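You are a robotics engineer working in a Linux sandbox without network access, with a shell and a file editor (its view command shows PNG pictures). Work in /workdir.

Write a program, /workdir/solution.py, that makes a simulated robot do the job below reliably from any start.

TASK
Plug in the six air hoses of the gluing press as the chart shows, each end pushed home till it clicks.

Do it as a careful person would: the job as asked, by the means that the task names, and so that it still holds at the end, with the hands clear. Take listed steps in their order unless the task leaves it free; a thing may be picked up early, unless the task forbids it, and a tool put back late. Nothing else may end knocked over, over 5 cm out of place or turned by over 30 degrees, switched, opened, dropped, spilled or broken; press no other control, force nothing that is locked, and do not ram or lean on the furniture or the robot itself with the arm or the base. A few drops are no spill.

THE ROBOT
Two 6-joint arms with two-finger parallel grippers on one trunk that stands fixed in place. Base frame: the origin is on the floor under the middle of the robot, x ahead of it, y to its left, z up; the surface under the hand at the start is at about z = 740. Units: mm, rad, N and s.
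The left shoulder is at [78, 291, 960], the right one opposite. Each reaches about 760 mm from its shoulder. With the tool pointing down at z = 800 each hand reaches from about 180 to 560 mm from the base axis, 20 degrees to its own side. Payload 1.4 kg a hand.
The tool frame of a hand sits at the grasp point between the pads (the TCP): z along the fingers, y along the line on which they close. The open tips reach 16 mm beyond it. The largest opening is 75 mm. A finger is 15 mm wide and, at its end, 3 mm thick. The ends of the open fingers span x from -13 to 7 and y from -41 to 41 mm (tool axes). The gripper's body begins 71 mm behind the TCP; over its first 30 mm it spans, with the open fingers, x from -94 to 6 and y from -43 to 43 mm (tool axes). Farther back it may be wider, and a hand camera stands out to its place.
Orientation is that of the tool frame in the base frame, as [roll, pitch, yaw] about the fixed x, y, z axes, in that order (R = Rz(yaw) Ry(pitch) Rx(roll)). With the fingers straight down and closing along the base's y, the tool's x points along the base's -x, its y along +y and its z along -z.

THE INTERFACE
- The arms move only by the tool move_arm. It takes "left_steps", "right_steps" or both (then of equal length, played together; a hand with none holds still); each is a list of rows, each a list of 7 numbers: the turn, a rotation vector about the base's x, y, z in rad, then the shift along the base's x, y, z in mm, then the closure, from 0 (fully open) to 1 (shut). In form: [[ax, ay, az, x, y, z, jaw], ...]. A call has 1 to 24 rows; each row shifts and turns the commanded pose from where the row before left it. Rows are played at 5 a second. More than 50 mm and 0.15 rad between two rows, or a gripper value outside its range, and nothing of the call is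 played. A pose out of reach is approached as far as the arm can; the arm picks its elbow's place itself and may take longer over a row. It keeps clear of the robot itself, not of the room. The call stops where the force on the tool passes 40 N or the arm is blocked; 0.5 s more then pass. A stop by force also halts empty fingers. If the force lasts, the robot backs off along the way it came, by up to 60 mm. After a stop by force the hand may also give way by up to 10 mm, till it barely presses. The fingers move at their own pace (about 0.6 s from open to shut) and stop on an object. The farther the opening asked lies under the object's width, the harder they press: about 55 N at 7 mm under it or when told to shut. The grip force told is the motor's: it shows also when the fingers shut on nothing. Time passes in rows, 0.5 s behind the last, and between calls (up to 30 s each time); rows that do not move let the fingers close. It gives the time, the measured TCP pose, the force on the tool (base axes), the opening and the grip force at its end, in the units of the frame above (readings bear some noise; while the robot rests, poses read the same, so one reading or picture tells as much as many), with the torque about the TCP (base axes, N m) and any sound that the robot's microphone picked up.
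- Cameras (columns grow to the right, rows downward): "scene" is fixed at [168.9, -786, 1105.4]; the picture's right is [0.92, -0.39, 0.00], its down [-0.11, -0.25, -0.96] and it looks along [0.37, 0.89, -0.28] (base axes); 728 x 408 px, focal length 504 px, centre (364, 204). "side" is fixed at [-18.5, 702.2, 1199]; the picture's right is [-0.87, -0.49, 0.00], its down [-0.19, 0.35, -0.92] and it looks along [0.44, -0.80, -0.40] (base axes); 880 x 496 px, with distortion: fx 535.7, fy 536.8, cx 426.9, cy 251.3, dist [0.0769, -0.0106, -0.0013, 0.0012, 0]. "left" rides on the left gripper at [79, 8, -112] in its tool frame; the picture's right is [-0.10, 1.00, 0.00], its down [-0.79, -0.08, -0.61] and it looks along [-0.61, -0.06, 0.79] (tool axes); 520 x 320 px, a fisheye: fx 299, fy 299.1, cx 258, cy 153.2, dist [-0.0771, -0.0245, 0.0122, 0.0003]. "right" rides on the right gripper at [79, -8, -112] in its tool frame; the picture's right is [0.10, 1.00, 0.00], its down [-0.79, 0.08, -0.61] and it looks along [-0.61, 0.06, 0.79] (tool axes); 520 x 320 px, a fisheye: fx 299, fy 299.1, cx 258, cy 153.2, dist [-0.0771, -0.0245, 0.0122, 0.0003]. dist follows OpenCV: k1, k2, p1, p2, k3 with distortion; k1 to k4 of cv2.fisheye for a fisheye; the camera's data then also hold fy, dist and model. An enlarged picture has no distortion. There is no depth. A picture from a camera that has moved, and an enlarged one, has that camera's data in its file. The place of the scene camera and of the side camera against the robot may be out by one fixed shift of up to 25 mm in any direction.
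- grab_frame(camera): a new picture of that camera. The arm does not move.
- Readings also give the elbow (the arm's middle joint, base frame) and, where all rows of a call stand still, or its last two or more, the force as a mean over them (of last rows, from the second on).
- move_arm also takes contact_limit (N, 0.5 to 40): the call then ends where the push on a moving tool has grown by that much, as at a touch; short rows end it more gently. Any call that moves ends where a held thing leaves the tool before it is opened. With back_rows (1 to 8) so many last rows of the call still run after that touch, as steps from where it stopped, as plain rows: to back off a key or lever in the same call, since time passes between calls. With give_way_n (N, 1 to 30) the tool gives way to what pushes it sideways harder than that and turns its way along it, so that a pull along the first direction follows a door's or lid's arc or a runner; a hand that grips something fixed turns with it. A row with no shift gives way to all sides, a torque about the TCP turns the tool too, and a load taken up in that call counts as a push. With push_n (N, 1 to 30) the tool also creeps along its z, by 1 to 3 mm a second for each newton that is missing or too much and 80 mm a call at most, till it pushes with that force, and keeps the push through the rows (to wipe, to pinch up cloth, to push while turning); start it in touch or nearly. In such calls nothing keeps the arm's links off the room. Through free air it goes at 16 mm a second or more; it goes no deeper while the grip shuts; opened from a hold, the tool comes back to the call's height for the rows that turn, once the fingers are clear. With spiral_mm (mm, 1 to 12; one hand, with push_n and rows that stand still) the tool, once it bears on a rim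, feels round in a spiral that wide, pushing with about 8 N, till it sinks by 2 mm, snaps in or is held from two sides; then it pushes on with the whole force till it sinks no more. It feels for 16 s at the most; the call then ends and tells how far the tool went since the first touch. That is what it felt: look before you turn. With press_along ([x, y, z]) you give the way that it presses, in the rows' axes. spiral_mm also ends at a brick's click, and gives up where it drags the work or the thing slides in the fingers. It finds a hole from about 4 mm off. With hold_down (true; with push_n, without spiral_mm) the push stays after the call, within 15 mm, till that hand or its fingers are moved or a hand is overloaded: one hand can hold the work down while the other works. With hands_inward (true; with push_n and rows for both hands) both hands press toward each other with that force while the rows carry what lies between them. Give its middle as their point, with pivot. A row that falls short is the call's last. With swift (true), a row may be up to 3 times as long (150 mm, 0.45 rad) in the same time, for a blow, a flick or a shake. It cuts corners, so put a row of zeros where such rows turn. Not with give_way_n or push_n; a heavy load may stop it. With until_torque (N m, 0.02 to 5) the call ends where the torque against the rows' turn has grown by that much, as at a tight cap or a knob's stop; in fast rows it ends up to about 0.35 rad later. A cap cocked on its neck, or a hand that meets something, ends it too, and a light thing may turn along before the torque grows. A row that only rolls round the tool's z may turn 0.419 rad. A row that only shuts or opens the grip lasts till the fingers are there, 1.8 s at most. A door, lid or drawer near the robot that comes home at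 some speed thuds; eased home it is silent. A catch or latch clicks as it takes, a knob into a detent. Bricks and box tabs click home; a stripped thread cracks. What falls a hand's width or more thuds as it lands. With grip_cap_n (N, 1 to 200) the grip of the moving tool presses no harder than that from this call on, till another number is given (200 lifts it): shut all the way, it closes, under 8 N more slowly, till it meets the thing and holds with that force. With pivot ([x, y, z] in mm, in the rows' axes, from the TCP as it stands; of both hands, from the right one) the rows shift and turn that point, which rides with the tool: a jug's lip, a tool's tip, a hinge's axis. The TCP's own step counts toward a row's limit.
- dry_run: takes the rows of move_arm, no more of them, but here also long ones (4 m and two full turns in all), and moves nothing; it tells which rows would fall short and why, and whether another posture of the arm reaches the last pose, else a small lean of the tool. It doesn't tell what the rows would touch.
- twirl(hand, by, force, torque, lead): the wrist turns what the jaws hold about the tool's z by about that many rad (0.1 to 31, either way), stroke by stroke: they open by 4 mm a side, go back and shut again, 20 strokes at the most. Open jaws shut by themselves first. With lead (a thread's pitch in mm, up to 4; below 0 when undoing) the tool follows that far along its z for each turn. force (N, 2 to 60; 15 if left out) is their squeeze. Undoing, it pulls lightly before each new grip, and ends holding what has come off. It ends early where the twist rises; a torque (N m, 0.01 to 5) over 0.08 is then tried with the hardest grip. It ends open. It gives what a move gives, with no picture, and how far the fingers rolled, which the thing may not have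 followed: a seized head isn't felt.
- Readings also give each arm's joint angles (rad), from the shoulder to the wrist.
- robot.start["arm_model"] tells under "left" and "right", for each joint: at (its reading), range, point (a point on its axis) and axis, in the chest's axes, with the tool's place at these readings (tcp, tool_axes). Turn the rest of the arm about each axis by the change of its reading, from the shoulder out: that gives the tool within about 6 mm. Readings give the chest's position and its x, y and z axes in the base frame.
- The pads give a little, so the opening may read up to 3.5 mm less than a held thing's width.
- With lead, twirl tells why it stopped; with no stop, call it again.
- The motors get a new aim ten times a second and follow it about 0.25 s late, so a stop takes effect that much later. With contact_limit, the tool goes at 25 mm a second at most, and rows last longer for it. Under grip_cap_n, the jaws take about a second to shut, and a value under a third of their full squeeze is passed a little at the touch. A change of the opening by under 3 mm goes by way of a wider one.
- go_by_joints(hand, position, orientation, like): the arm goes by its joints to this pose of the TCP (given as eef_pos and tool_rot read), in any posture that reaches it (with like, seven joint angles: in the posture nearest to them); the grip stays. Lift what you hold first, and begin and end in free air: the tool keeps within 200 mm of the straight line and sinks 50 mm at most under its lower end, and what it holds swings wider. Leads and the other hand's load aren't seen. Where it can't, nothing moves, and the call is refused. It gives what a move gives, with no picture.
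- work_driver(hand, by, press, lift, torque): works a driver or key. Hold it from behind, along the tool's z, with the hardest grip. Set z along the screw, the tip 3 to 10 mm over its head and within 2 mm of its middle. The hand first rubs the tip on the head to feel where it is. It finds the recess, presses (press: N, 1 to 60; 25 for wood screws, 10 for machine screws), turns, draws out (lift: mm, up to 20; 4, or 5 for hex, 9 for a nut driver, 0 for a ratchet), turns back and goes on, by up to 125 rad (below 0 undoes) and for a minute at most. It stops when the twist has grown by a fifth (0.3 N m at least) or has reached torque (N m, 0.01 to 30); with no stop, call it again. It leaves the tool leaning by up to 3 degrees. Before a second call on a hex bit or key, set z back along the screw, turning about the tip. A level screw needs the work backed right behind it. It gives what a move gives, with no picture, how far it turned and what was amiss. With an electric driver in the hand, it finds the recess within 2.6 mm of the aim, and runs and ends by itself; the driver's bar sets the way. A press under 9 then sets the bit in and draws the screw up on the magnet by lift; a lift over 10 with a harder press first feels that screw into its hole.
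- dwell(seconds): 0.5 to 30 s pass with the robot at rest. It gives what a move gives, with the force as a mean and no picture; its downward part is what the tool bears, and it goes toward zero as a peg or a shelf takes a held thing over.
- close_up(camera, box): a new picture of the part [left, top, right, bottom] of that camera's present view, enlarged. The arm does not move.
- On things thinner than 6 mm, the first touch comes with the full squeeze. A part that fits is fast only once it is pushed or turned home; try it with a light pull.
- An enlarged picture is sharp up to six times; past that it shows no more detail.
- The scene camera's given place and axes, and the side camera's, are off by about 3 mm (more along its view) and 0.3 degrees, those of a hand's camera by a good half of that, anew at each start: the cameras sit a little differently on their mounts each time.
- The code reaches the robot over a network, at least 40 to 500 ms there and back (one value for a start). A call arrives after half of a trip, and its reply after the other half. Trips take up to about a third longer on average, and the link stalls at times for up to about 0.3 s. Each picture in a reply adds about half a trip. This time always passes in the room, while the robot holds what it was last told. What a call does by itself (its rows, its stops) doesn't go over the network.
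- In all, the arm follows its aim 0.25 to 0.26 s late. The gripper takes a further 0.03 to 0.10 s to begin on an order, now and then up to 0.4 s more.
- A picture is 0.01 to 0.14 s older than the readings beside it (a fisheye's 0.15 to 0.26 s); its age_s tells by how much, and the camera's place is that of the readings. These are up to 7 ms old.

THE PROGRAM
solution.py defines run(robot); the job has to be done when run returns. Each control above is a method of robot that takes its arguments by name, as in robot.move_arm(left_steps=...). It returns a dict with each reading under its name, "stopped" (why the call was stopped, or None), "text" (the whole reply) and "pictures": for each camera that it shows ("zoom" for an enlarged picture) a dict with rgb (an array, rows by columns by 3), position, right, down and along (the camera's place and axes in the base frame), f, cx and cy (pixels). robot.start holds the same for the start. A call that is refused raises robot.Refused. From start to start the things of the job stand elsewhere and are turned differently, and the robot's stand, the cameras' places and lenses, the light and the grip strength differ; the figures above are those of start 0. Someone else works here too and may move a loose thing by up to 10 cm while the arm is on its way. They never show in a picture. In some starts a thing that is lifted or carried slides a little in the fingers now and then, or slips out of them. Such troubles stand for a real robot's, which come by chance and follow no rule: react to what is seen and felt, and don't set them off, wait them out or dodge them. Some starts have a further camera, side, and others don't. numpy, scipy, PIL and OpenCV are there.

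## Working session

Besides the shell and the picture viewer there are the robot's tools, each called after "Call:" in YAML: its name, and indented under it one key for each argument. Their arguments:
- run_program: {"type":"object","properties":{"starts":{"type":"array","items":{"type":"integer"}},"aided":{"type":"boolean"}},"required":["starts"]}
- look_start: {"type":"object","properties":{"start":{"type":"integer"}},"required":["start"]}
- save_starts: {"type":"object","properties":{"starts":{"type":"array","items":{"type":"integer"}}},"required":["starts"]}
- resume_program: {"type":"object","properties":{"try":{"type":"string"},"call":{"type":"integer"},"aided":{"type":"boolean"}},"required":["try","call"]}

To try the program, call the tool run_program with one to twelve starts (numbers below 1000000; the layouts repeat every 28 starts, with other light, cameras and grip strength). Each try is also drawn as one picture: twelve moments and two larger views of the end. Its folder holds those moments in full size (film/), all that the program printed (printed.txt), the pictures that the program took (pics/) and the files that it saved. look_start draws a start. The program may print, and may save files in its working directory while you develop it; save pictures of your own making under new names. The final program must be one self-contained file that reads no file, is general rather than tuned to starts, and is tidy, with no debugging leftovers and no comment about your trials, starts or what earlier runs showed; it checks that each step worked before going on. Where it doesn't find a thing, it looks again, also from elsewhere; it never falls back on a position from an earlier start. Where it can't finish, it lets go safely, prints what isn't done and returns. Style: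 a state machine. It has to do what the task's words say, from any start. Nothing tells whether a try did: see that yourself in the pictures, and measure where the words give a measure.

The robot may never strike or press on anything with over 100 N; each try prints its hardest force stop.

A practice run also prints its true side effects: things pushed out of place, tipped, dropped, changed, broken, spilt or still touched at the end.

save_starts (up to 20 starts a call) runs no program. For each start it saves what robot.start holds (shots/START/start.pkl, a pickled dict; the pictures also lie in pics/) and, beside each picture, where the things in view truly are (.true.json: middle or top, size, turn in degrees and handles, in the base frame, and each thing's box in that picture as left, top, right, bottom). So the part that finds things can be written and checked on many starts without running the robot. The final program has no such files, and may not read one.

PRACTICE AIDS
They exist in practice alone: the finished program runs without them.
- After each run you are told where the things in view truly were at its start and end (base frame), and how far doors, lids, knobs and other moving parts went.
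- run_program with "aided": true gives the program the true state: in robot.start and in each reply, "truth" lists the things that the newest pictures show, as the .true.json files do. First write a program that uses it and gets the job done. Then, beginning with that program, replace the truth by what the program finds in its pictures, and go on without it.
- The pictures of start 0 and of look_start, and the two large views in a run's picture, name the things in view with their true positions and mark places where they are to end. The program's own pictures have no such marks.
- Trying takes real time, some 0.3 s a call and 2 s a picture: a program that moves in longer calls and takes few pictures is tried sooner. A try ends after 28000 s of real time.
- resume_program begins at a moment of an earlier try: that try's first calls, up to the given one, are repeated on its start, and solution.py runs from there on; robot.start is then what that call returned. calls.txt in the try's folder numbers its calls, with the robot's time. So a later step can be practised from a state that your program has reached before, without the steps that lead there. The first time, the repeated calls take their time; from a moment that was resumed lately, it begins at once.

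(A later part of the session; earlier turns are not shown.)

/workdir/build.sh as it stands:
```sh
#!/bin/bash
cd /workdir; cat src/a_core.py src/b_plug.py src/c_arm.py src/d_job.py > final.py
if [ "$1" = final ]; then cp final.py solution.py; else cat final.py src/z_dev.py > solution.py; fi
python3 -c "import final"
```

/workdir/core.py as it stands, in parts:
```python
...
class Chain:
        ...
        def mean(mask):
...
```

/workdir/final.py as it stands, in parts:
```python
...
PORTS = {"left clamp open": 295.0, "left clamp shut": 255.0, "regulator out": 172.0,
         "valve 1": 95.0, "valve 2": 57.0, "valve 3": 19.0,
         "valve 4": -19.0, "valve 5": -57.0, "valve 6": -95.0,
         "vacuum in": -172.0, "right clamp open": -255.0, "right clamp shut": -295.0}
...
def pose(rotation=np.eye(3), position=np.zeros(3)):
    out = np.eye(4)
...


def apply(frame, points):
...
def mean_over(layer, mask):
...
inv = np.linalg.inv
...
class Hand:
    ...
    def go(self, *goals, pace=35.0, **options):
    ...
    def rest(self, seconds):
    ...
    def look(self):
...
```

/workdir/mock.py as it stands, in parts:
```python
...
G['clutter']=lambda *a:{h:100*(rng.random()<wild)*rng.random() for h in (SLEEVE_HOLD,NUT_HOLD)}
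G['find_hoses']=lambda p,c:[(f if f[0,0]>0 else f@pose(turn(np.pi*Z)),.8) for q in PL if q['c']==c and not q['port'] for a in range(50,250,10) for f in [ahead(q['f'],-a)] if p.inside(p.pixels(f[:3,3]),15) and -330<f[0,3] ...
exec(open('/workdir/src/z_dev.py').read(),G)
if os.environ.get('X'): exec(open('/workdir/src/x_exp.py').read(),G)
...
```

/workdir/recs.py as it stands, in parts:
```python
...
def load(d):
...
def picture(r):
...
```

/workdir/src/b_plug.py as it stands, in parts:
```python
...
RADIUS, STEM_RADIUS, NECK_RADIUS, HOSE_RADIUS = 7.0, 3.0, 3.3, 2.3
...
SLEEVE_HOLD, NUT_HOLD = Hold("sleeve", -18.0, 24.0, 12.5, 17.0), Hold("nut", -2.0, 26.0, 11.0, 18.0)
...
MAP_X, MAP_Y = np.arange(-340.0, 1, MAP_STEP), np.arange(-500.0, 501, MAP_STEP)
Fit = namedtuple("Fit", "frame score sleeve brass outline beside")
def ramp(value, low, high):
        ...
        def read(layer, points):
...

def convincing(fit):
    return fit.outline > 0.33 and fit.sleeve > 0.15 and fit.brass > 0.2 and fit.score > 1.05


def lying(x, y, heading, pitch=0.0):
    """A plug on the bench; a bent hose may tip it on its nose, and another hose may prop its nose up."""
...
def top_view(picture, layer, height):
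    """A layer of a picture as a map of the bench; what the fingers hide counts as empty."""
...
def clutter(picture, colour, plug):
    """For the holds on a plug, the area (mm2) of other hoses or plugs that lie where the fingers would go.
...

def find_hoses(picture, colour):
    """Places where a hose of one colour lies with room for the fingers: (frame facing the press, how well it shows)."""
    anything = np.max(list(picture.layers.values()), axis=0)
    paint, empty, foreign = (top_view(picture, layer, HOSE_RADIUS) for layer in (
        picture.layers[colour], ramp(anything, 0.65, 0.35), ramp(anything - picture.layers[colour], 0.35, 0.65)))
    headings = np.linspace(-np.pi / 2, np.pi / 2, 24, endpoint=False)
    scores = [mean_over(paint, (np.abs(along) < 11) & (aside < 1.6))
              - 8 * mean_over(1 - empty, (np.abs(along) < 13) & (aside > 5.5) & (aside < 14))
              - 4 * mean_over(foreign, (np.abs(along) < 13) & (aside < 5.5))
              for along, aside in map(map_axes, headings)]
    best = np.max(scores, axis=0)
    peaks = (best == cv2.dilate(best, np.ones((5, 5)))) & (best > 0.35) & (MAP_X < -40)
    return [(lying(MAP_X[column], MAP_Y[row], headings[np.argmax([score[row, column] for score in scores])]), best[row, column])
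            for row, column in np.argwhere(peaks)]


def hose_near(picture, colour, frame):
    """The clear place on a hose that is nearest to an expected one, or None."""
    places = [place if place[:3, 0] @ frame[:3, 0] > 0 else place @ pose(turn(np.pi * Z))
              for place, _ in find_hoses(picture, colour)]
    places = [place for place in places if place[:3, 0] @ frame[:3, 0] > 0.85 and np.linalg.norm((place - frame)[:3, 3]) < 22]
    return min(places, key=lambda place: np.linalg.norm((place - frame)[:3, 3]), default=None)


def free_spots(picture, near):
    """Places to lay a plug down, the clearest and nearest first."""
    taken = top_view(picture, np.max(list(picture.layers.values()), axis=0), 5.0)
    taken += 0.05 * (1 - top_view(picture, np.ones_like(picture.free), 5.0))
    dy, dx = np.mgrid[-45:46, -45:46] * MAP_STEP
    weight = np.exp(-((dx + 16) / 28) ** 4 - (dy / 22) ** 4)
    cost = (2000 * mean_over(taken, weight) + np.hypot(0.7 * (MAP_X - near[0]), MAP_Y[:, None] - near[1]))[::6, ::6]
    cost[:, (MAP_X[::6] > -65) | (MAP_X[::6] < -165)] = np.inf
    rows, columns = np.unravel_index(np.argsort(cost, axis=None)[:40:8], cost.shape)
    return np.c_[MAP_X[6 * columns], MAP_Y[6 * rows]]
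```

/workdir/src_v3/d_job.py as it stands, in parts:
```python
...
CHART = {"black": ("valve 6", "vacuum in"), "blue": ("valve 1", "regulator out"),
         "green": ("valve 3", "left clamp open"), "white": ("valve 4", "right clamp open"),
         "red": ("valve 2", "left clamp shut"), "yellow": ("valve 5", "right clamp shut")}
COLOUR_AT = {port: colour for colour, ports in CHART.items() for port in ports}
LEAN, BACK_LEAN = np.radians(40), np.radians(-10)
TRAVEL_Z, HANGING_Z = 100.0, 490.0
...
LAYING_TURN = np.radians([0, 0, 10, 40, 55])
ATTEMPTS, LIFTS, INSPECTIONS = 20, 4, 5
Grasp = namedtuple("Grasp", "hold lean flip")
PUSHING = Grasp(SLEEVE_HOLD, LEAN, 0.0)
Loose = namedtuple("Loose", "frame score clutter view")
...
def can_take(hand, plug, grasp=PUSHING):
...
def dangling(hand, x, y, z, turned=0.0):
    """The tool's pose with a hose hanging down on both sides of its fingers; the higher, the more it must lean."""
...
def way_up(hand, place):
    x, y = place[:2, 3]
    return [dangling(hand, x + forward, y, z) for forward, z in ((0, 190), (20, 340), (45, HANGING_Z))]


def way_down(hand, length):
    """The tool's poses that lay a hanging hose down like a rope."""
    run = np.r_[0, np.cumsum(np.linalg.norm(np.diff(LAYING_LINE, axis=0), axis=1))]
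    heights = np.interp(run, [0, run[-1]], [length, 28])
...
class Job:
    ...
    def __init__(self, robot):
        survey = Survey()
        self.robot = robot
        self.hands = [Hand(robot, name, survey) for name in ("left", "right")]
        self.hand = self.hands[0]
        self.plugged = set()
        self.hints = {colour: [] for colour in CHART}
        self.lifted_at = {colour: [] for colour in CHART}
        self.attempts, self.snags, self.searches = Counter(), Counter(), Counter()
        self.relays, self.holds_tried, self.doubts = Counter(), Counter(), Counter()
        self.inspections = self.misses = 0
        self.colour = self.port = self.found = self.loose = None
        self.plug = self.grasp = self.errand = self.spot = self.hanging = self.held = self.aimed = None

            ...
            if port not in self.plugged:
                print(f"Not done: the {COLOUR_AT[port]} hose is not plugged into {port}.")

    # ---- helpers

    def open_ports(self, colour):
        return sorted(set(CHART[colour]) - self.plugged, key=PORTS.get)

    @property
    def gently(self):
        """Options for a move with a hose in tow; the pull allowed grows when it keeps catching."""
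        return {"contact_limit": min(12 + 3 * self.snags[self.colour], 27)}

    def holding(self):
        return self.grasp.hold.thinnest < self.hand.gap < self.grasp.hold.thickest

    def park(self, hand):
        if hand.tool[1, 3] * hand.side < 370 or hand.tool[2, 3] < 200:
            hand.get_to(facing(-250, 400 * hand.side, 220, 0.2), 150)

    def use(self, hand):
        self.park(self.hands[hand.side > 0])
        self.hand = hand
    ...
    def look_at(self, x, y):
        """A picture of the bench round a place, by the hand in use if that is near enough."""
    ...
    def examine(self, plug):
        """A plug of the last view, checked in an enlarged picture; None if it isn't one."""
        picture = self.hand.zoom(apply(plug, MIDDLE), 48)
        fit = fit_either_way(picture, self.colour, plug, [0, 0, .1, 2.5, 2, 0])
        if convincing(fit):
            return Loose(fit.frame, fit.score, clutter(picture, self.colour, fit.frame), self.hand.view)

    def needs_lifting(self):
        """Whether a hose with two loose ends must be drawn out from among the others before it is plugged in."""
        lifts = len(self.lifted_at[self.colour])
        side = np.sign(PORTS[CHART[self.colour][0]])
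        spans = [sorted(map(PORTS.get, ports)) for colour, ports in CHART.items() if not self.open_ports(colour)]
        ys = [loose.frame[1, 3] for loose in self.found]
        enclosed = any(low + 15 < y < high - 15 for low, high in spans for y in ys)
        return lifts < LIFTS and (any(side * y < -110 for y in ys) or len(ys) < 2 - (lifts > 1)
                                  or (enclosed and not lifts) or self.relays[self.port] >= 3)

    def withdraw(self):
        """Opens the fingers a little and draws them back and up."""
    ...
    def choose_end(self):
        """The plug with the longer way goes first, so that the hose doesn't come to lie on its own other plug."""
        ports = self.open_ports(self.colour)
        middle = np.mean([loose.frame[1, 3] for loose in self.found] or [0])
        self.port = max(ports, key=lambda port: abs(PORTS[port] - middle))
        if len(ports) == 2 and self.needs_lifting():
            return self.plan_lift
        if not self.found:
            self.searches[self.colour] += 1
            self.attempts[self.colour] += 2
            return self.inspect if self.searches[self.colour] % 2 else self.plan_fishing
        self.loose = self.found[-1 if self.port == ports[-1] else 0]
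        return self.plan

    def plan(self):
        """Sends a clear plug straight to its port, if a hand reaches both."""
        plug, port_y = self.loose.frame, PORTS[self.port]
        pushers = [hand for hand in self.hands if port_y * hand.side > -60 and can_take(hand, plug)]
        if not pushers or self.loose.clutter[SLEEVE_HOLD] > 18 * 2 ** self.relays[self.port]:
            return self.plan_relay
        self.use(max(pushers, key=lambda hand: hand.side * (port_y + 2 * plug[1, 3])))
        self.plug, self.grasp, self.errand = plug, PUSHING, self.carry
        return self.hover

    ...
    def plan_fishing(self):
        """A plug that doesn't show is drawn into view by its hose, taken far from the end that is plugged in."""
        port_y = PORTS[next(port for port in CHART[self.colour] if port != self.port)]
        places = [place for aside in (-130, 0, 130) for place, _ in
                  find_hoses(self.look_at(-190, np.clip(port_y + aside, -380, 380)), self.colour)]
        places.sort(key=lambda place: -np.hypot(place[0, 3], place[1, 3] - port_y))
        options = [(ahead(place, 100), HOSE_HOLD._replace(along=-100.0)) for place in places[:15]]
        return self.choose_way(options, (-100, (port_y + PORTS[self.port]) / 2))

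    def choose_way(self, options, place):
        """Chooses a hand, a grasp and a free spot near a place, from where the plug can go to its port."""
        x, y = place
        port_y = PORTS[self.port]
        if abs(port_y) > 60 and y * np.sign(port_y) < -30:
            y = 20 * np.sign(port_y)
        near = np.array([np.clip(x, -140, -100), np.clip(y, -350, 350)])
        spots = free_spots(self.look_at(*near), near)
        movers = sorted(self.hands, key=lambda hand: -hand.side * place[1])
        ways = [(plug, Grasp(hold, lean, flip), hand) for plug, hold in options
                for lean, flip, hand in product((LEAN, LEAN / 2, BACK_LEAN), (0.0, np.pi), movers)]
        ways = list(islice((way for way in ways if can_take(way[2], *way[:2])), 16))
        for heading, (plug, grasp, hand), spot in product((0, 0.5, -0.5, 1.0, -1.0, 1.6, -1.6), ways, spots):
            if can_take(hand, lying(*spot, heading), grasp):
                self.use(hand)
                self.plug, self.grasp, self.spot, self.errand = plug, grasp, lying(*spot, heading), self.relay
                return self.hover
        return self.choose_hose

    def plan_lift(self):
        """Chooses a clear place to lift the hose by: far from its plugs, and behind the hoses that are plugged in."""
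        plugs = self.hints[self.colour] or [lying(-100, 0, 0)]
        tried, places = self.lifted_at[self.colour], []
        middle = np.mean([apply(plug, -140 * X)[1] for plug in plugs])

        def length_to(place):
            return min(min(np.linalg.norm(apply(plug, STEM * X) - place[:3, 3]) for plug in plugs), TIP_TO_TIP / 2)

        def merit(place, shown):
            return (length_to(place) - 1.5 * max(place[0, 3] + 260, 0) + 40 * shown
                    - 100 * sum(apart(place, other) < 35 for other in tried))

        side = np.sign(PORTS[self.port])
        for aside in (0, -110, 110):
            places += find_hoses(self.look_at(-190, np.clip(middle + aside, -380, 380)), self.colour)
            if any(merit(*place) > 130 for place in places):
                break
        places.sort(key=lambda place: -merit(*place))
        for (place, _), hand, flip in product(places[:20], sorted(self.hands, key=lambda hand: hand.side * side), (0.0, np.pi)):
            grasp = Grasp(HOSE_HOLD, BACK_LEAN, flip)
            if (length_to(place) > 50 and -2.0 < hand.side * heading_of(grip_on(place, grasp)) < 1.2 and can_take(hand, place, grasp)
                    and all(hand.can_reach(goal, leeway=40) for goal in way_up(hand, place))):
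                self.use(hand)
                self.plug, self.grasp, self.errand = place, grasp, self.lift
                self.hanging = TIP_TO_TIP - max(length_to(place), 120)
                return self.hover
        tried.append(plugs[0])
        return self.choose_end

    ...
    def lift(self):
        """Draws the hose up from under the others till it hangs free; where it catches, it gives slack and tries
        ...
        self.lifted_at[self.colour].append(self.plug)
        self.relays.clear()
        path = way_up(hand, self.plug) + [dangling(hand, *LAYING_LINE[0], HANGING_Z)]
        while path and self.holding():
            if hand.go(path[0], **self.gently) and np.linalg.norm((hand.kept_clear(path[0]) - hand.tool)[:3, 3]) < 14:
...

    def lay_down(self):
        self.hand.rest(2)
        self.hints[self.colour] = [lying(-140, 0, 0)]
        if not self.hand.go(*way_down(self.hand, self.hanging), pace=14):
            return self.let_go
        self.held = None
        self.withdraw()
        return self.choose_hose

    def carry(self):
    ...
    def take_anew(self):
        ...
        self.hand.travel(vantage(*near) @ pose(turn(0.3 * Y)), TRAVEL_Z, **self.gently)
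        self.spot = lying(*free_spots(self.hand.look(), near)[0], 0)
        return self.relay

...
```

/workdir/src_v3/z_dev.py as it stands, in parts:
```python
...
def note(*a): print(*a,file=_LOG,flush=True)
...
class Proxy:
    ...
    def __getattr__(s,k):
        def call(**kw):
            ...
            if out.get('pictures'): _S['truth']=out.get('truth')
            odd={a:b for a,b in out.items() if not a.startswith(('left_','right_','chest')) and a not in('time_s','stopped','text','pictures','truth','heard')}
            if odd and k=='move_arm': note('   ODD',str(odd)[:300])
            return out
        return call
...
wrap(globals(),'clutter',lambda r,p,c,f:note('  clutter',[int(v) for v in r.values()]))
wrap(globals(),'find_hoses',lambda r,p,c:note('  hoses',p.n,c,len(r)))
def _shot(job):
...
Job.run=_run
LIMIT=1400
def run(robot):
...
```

```bash
cd /workdir && python3 v_hov.py miss 0 runs/016_start*; python3 - <<'E'
import re,glob
for d in sorted(glob.glob('runs/016_start*')):
    L=open(d+'/log.txt').read()
    for m in re.finditer(r'^HOVER .* n=(\d+) hose (\S+) lean (\S+) flip (\S+) (\w+) .*\n((?:  .*\n)*)PICK_UP.*\n((?:  .*\n)*)(\w+)',L,re.M):
        ls=[l for l in m[7].split('\n') if ' at [' in l]
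        k=next(i for i,l in enumerate(ls) if ' 1 [0. 0. 0. 0. 0. 0.]' in l)
        print(d[-3:],m[1],m[2],m[3],m[4],m[5][0],'z',re.search(r'at \[.*?(\S+) *\]',ls[k])[1],'gap',re.search(r'gap (\S+)',ls[k])[1],'T' if 'stopped' in ls[k-1] or 'touch' in ls[k-1] else '-',m[8],end=' | ')
E
```

```text
5
102 117 -71 40 0 l z 15.8 gap 0.0 T CHOOSE_HOSE | 102 292 0 -10 0 r z 15.7 gap 2.6 T LIFT | 102 414 0 -10 0 l z 18. gap 2.5 T LIFT | 104 123 -47 40 0 l z 16.2 gap 1.4 T RELAY | 104 197 -88 40 0 l z 16. gap 0.0 T CHOOSE_HOSE | 104 224 -92 40 0 l z 16.7 gap 1.3 T RELAY | 104 244 0 -10 0 l z 17.7 gap 2.9 T LIFT | 104 406 0 -10 0 r z 19.5 gap 2.2 T LIFT | 104 432 -70 20 0 r z 18.3 gap 1.9 T RELAY | 104 550 0 -10 0 r z 19.8 gap 2.4 T LIFT | 104 698 0 -10 0 l z 18.1 gap 2.6 T LIFT | 104 725 -47 -10 0 r z 19.7 gap 1.6 T RELAY | 104 747 -71 40 0 r z 17.9 gap 2.2 T RELAY | 104 789 -49 40 0 r z 17.7 gap 2.0 T RELAY | 104 812 0 -10 0 l z 18.9 gap 2.8 T LIFT | 106 89 -43 40 0 l z 16.3 gap 1.9 T RELAY | 106 271 -44 40 0 r z 16.8 gap 1.9 T RELAY | 106 321 0 -10 0 r z 21. gap 2.5 T LIFT | 106 414 0 -10 0 l z 18.1 gap 2.6 T LIFT | 107 327 0 -10 0 r z 18.4 gap 2.2 T LIFT | 107 459 -42 40 0 l z 17.4 gap 2.5 T RELAY | 107 517 0 -10 0 l z 18.4 gap 2.6 T LIFT | 110 109 -89 20 0 r z 19.4 gap 2.7 T RELAY | 110 131 -66 40 0 r z 18. gap 1.2 T RELAY | 110 430 0 -10 0 r z 18.8 gap 2.8 T LIFT | 110 536 0 -10 0 l z 19.5 gap 2.6 T LIFT | t84 155 -111 40 0 l z 18.6 gap 1.5 T RELAY | t84 175 0 -10 0 l z 19.5 gap 2.6 T LIFT | t84 251 -71 40 0 l z 22. gap 0.0 T CHOOSE_HOSE | t84 403 0 -10 0 r z 18.9 gap 3.0 T LIFT | t84 495 0 -10 0 l z 19.9 gap 2.6 T LIFT | t84 523 -112 -10 0 r z 18.3 gap 1.8 T RELAY | t86 191 0 -10 0 l z 19.8 gap 2.7 T LIFT | t86 240 -48 40 0 l z 18.2 gap 2.0 T RELAY | t86 465 0 -10 0 r z 16.2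 gap 2.6 T LIFT | t86 646 0 -10 0 l z 17.6 gap 2.4 T LIFT | t89 88 -48 40 0 l z 17.6 gap 2.0 T RELAY | t89 176 0 -10 3 r z 21.8 gap 2.5 T LIFT | t89 332 0 -10 0 r z 21. gap 2.5 T LIFT | t89 427 0 -10 0 l z 18.8 gap 2.6 T LIFT | t89 453 -59 40 0 r z 17.5 gap 2.4 T RELAY | t89 518 0 -10 0 r z 19.5 gap 2.6 T LIFT | t91 273 -96 -10 0 r z 17.8 gap 1.7 T RELAY | t91 327 0 -10 0 r z 18.7 gap 2.4 T LIFT | t91 434 0 -10 0 l z 18.3 gap 3.0 T LIFT | t91 461 -51 40 0 l z 17.9 gap 1.4 T RELAY | t93 117 -46 40 0 l z 18. gap 1.6 T RELAY | t93 188 -47 40 0 l z 18.9 gap 0.7 T CHOOSE_HOSE | t93 237 0 -10 0 r z 20.4 gap 2.5 T LIFT | t93 274 -57 40 0 l z 17.5 gap 2.0 T RELAY | t93 327 -64 40 0 l z 18.2 gap 2.7 T RELAY | t93 402 -106 20 0 r z 16.7 gap 1.6 T RELAY | t93 443 0 -10 0 r z 18. gap 2.2 T LIFT | t93 563 0 -10 0 r z 16.5 gap 2.4 T LIFT | t93 640 -66 40 0 l z 19.3 gap 2.4 T RELAY | t93 693 0 -10 0 l z 19.5 gap 2.4 T LIFT | t93 756 -49 40 0 r z 15.8 gap 2.5 T RELAY | t96 182 -47 40 0 l z 15.2 gap 1.9 T RELAY | t96 333 0 -10 0 r z 19.7 gap 2.4 T LIFT | t96 381 -48 40 0 r z 17.5 gap 2.0 T RELAY | t96 406 0 -10 0 r z 19.9 gap 2.1 T LIFT | t96 547 0 -10 0 l z 17.3 gap 2.7 T LIFT | t96 599 -73 40 0 r z 20.8 gap 1.8 T RELAY | t96 644 0 -10 0 l z 18.7 gap 1.9 T LIFT | t96 754 -51 40 0 r z 17.3 gap 2.1 T RELAY | t98 157 0 -10 3 r z 20.2 gap 2.8 T LIFT | t98 338 0 -10 0 r z 19. gap 2.6 T LIFT | t98 449 0 -10 0 l z 20.5 gap 2.3 T LIFT | t98 517 -73 40 0 l z 22.5 gap 0.2 T CHOOSE_HOSE | t98 548 -75 40 0 l z 18.6 gap 2.6 T RELAY | 
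```

View /workdir/tmp/a.png

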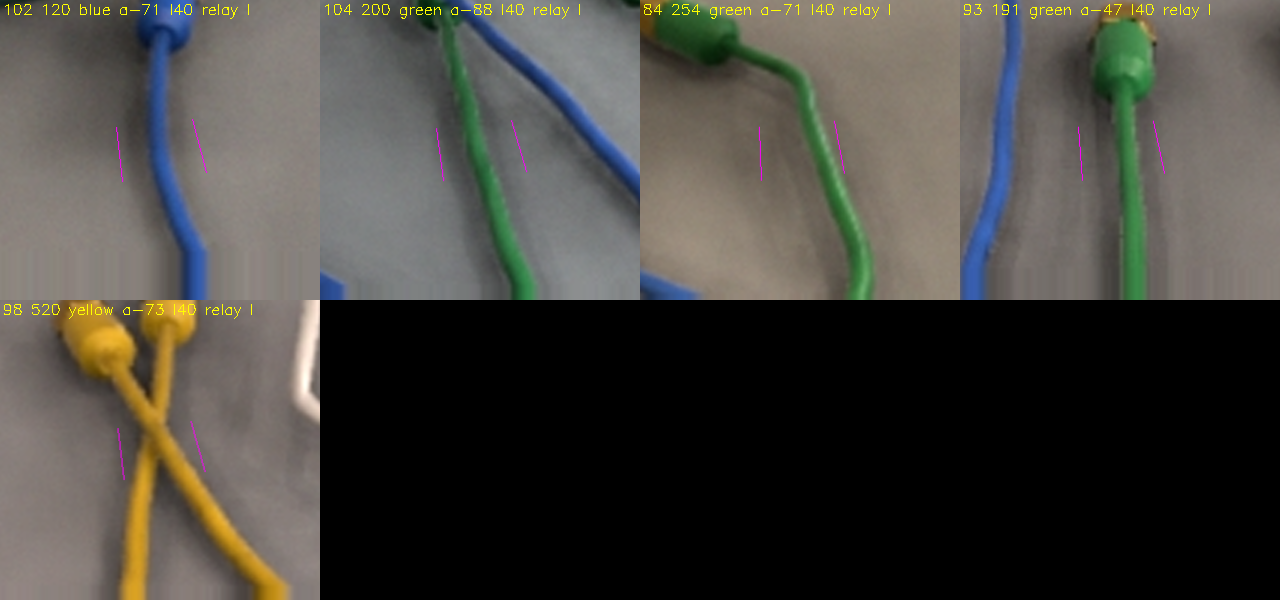

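```bash
cd /workdir && cat > t_insp.py <<'E'
from recs import *
T=[]
for d in sys.argv[1:]:
    P,F=load(d); best={}
    for f in F:
        if f['state']=='inspect' and P[f['n']]['zoom'] and (f['n'] not in best or f['fit'][1]>best[f['n']]['fit'][1]): best[f['n']]=f
    for n,f in best.items():
        fit=Fit(*f['fit']); T.append((f['colour'],d[-3:],n,round(fit.frame[1,3]),fit.frame[0,3],convincing(fit),np.array(fit[1:])))
print(len(T),'x',np.percentile([t[4] for t in T],[0,2,10,50,90,100]).round(2))
print((np.percentile([t[6] for t in T],[0,2,10,50],axis=0)*100).round())
for t in T:
    if t[6][0]<1.25 or t[4]<-2.5 or not t[5] or t[6][3]<.37: print(*t[:4],round(t[4],1),t[5],(t[6]*100).round())
E
python3 t_insp.py runs/016_start*; python3 - <<'E'
import sys; sys.path.insert(0,'/workdir')
from recs import *
A=[]
for d in glob.glob('/workdir/runs/016_start*'):
    P,F=load(d)
    A+=[f['fit'][1] for f in F if f['state']=='find_ends' and P[f['n']]['zoom'] and f['colour']=='white']
print(np.sort((np.array(A)*100).round()).astype(int))
E
```

```text
120 x [-2.6 -2.5 -1.9 -0.9 -0.6  0.2]
[[161.  49.  48.  47.   1.]
 [162.  52.  53.  48.   1.]
 [167.  58.  58.  50.   2.]
 [180.  79.  71.  55.   4.]]
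yellow 106 501 -295 -2.6 True [191.  87.  62.  59.   2.]
blue t86 755 95 -2.6 True [172.  76.  73.  53.  16.]
[ 79  87  88  90  93  93 152 156 160 160 164 165 166 168 169 169 170 171 172 172 173 173 173 173 173 173 173 174 174 174 174 175 175 176 176 177 177 177 177 177 177 177 177 178 178 178 178 179 179
 179 179 179 179 179 180 180 180 181 181 182 182 182 182 183 183 183 184 185 185 186 187 187 188 191]
```

```bash
cd /workdir && python3 - <<'E'
def sub(path,*pairs):
    s=open(path).read()
    for a,b in pairs:
        assert s.count(a)==1,(path,a,s.count(a))
        s=s.replace(a,b)
    open(path,'w').write(s)
sub('src/b_plug.py',
('''def find_hoses(picture, colour):
    """Places where a hose of one colour lies with room for the fingers: (frame facing the press, how well it shows)."""
    anything = np.max(list(picture.layers.values()), axis=0)
    paint, empty, foreign = (top_view(picture, layer, HOSE_RADIUS) for layer in (
        picture.layers[colour], ramp(anything, 0.65, 0.35), ramp(anything - picture.layers[colour], 0.35, 0.65)))
''','''def thing_maps(picture, height):
    """For each colour, a map of what lies on the bench, without broad patches of light or shade."""
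    return {name: cv2.morphologyEx(top_view(picture, layer, height), cv2.MORPH_TOPHAT, np.ones((17, 17)))
            for name, layer in picture.layers.items()}


def unseen(picture):
    return 1 - top_view(picture, np.ones_like(picture.free), HOSE_RADIUS)


def find_hoses(picture, colour, wariness=1.0):
    """Places where a hose of one colour lies with room for the fingers: (frame facing the press, how well it shows)."""
    maps = thing_maps(picture, HOSE_RADIUS)
    anything = np.max(list(maps.values()), axis=0)
    paint, foreign = maps[colour], ramp(anything - maps[colour], 0.35, 0.65)
    taken = np.maximum(ramp(anything, 0.35, 0.65), unseen(picture))
'''),
('''              - 8 * mean_over(1 - empty, (np.abs(along) < 13) & (aside > 5.5) & (aside < 14))
              - 4 * mean_over(foreign,''','''              - 8 * wariness * mean_over(taken, (np.abs(along) < 13) & (aside > 5.5) & (aside < 14))
              - 4 * wariness * mean_over(foreign,'''),
('''    """The clear place on a hose that''','''    """The place on a hose that'''),
('''for place, _ in find_hoses(picture, colour)]''','''for place, _ in find_hoses(picture, colour, wariness=0.15)]'''),
('''def free_spots(picture, near):
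    """Places to lay a plug down, the clearest and nearest first."""
    taken = top_view(picture, np.max(list(picture.layers.values()), axis=0), 5.0)
    taken += 0.05 * (1 - top_view(picture, np.ones_like(picture.free), 5.0))
''','''def free_spots(picture, near, side):
    """Places to lay a plug down, on one side of the bench or in its middle, the clearest and nearest first."""
    taken = np.max(list(thing_maps(picture, 5.0).values()), axis=0) + 0.05 * unseen(picture)
'''),
('''    cost[:, (MAP_X[::6] > -65) | (MAP_X[::6] < -165)] = np.inf
''','''    cost[(MAP_X[::6] > -80) | (MAP_X[::6] < -175) | (side * MAP_Y[::6, None] < -60)] = np.inf
'''),
('''def convincing(fit):
    return fit.outline > 0.33 and fit.sleeve > 0.15 and fit.brass > 0.2 and fit.score > 1.05''',
'''def convincing(fit, least=1.05):
    return fit.outline > 0.33 and fit.sleeve > 0.15 and fit.brass > 0.2 and fit.score > least'''))
sub('src/d_job.py',
('ATTEMPTS, LIFTS, INSPECTIONS = 20, 4, 5','ATTEMPTS, LIFTS, INSPECTIONS = 26, 4, 6'),
('''        self.plugged = set()
''','''        self.plugged, self.freed = set(), set()
'''),
('''        if convincing(fit):
            return Loose(''','''        if convincing(fit, 1.05 if self.searches[self.colour] % 2 else 1.25):
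            return Loose('''),
('''    def needs_lifting(self):
        """Whether a hose with two loose ends must be drawn out from among the others before it is plugged in."""
        lifts = len(self.lifted_at[self.colour])
        side = np.sign(PORTS[CHART[self.colour][0]])
        spans = [sorted(map(PORTS.get, ports)) for colour, ports in CHART.items() if not self.open_ports(colour)]
        ys = [loose.frame[1, 3] for loose in self.found]
        enclosed = any(low + 15 < y < high - 15 for low, high in spans for y in ys)
        return lifts < LIFTS and (any(side * y < -110 for y in ys) or len(ys) < 2 - (lifts > 1)
                                  or (enclosed and not lifts) or self.relays[self.port] >= 3)
''','''    def trapped(self):
        """Whether the hose lies on the wrong side, within the bow of a plugged one, or partly out of sight."""
        spans = [sorted(map(PORTS.get, ports)) for colour, ports in CHART.items() if not self.open_ports(colour)]
        ys = [loose.frame[1, 3] for loose in self.found]
        return (len(ys) < 2 or any(self.side * y < -110 for y in ys)
                or any(low + 15 < y < high - 15 for low, high in spans for y in ys))

    def pusher(self, port, loose):
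        """The hand that can take a plug straight to a port; None if it is hemmed in, hard to grip or out of reach."""
        relays = self.relays[port]
        if loose.clutter[SLEEVE_HOLD] > 30 * 2 ** relays or self.holds_tried[port, "sleeve"] > relays + 1:
            return None
        hands = [hand for hand in self.hands if PORTS[port] * hand.side > -60 and can_take(hand, loose.frame)]
        return max(hands, key=lambda hand: hand.side * (PORTS[port] + 2 * loose.frame[1, 3]), default=None)
'''),
('''    @property
    def gently(self):''','''    @property
    def side(self):
        """The side of the press that the hose belongs on."""
        return np.sign(PORTS[CHART[self.colour][0]])

    @property
    def gently(self):'''),
('''        """The plug with the longer way goes first, so that the hose doesn't come to lie on its own other plug."""
        ports = self.open_ports(self.colour)
        middle = np.mean([loose.frame[1, 3] for loose in self.found] or [0])
        self.port = max(ports, key=lambda port: abs(PORTS[port] - middle))
        if len(ports) == 2 and self.needs_lifting():
            return self.plan_lift
        if not self.found:
            self.searches[self.colour] += 1
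            self.attempts[self.colour] += 2
            return self.inspect if self.searches[self.colour] % 2 else self.plan_fishing
        self.loose = self.found[-1 if self.port == ports[-1] else 0]
        return self.plan
''','''        """A plug that can go straight to a port goes first. Of two, it is the one with the longer way, so that the
        hose doesn't come to lie on its own other plug."""
        ports = self.open_ports(self.colour)
        middle = np.mean([loose.frame[1, 3] for loose in self.found] or [0])
        self.port = max(ports, key=lambda port: abs(PORTS[port] - middle))
        may_lift = len(ports) == 2 and len(self.lifted_at[self.colour]) < LIFTS
        if may_lift and (not self.found or (self.colour not in self.freed and self.trapped())):
            return self.plan_lift
        if not self.found:
            self.searches[self.colour] += 1
            self.attempts[self.colour] += 2
            return self.inspect if self.searches[self.colour] % 2 else self.plan_fishing
        order = -1 if self.port == ports[-1] else 1
        ports, plugs = ports[::order], self.found[::order]
        for pair in [*zip(ports, plugs), *zip(ports[::-1], plugs)]:
            if self.pusher(*pair):
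                self.port, self.loose = pair
                return self.plan
        self.loose = plugs[0]
        return self.plan_lift if may_lift and self.relays[self.port] >= 3 else self.plan_relay
'''),
('''        plug, port_y = self.loose.frame, PORTS[self.port]
        pushers = [hand for hand in self.hands if port_y * hand.side > -60 and can_take(hand, plug)]
        if not pushers or self.loose.clutter[SLEEVE_HOLD] > 18 * 2 ** self.relays[self.port]:
            return self.plan_relay
        self.use(max(pushers, key=lambda hand: hand.side * (port_y + 2 * plug[1, 3])))
        self.plug, self.grasp, self.errand = plug, PUSHING, self.carry
''','''        hand = self.pusher(self.port, self.loose)
        if not hand:
            return self.plan_relay
        self.use(hand)
        self.plug, self.grasp, self.errand = self.loose.frame, PUSHING, self.carry
'''),
('''        x, y = place
        port_y = PORTS[self.port]
        if abs(port_y) > 60 and y * np.sign(port_y) < -30:
            y = 20 * np.sign(port_y)
        near = np.array([np.clip(x, -140, -100), np.clip(y, -350, 350)])
        spots = free_spots(self.look_at(*near), near)
''','''        near = np.array([np.clip(place[0], -140, -110), self.side * np.clip(self.side * place[1], 10, 350)])
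        spots = free_spots(self.look_at(*near), near, self.side)
'''),
('''                for lean, flip, hand in product((LEAN, LEAN / 2, BACK_LEAN), (0.0, np.pi), movers)]''',
'''                for lean, flip, hand in product(LEANS[::-1] if hold.part == "hose" else LEANS, (0.0, np.pi), movers)]'''),
('LEAN, BACK_LEAN = np.radians(40), np.radians(-10)','LEANS = LEAN, _, BACK_LEAN = np.radians([40, 20, -10])'),
('''        side = np.sign(PORTS[self.port])
        for aside''','''        for aside'''),
('''        for (place, _), hand, flip in product(places[:20], sorted(self.hands, key=lambda hand: hand.side * side), (0.0, np.pi)):''',
'''        lifters = sorted(self.hands, key=lambda hand: hand.side * self.side)
        for (place, _), hand, flip in product(places[:20], lifters, (0.0, np.pi)):'''),
('''        self.relays.clear()
''','''        self.relays.clear()
        self.holds_tried.clear()
'''),
('''        self.hand.rest(2)
        self.hints[self.colour] = [lying(-140, 0, 0)]
        if not self.hand.go(*way_down(self.hand, self.hanging), pace=14):
            return self.let_go
        self.held = None
        self.withdraw()
        return self.choose_hose
''','''        """Lays the hanging hose on top of the others."""
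        hand = self.hand
        hand.rest(2)
        self.hints[self.colour] = [lying(-140, 0, 0)]
        self.freed.add(self.colour)
        if not hand.go(*way_down(hand, self.hanging), pace=14):
            return self.let_go
        self.held = None
        self.withdraw()
        hand.go(dangling(hand, -235, -60 * hand.side, 130, 0.8))
        return self.choose_hose
'''),
('''self.spot = lying(*free_spots(self.hand.look(), near)[0], 0)''','''self.spot = lying(*free_spots(self.hand.look(), near, self.side)[0], 0)'''),
)
sub('src/z_dev.py',
('''            odd={a:b for a,b in out.items() if not a.startswith(('left_','right_','chest')) and a not in('time_s','stopped','text','pictures','truth','heard')}
            if odd and k=='move_arm': note('   ODD',str(odd)[:300])
''',''),('LIMIT=1400','LIMIT=2200'),("lambda r,p,c:note('  hoses'","lambda r,p,c,**k:note('  hoses'"))
sub('mock.py',("G['find_hoses']=lambda p,c:","G['find_hoses']=lambda p,c,**k:"))
E
./build.sh; for s in 0 1 2; do python3 mock.py $s 0; done; for s in 3 4 5; do python3 mock.py $s 0.4 | tail -8; done
python3 - <<'E'
import sys; sys.path.insert(0,'/workdir')
from recs import *
ok=tot=0; errs=[]
for d in sorted(glob.glob('/workdir/runs/016_start*')):
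    P,F=load(d); L=open(d+'/log.txt').read()
    for m in re.finditer(r'^HOVER .* n=(\d+) hose (\S+) lean (\S+) flip (\S+) (\w+) \((\S+) (\S+) (\S+) h(\S+) p\S+\)',L,re.M):
        r=next((r for k,r in P.items() if k>int(m[1]) and not r['zoom']),None)
        f=lying(float(m[6]),float(m[7]),np.radians(float(m[9])))@pose(position=float(m[2])*X)
        s=hose_near(picture(r),r['colour'],f); tot+=1
        if s is None: print(d[-3:],r['n'],end='; ')
        else: ok+=1; errs.append(apply(inv(f),s[:3,3])[:2])
print(ok,tot,np.percentile(np.abs(errs),[50,90,100],axis=0))
E
```

```text
t 543 []
body left lift 359 16
body left lift 359 19
body left lift 359 20
body left lift 359 20
body left lift 359 19
body left lift 359 17
t 550 []
t 544 []
unreachable right pick_up 70 h149 [ 0.6  0.9  1.5  0.7  1.7 -2. ]
unreachable right pick_up 70 h149 [ 0.6  0.8  1.5  0.7  1.7 -2. ]
unreachable right pick_up 70 h149 [ 0.6  0.8  1.5  0.7  1.7 -2. ]
unreachable left find_ends 273 h-0 [0.6 1.3 0.4 1.5 1.5 0.6]
unreachable left let_go 584 h-92 [-0.7 -0.8  2.1  1.   1.1 -2. ]
unreachable left let_go 584 h-92 [-0.7 -0.7  2.   1.1  1.1 -2. ]
unreachable left let_go 584 h-92 [-0.7 -0.7  1.9  1.1  1.1 -2. ]
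t 831 []
t 737 []
t 934 []
107 462; t93 471; t98 404; 84 87 [[ 3.1  1.1]
 [ 9.1  3.8]
 [17.5  6.6]]
```

```bash
cd /workdir
./build.sh
```

```text
(no output)
```

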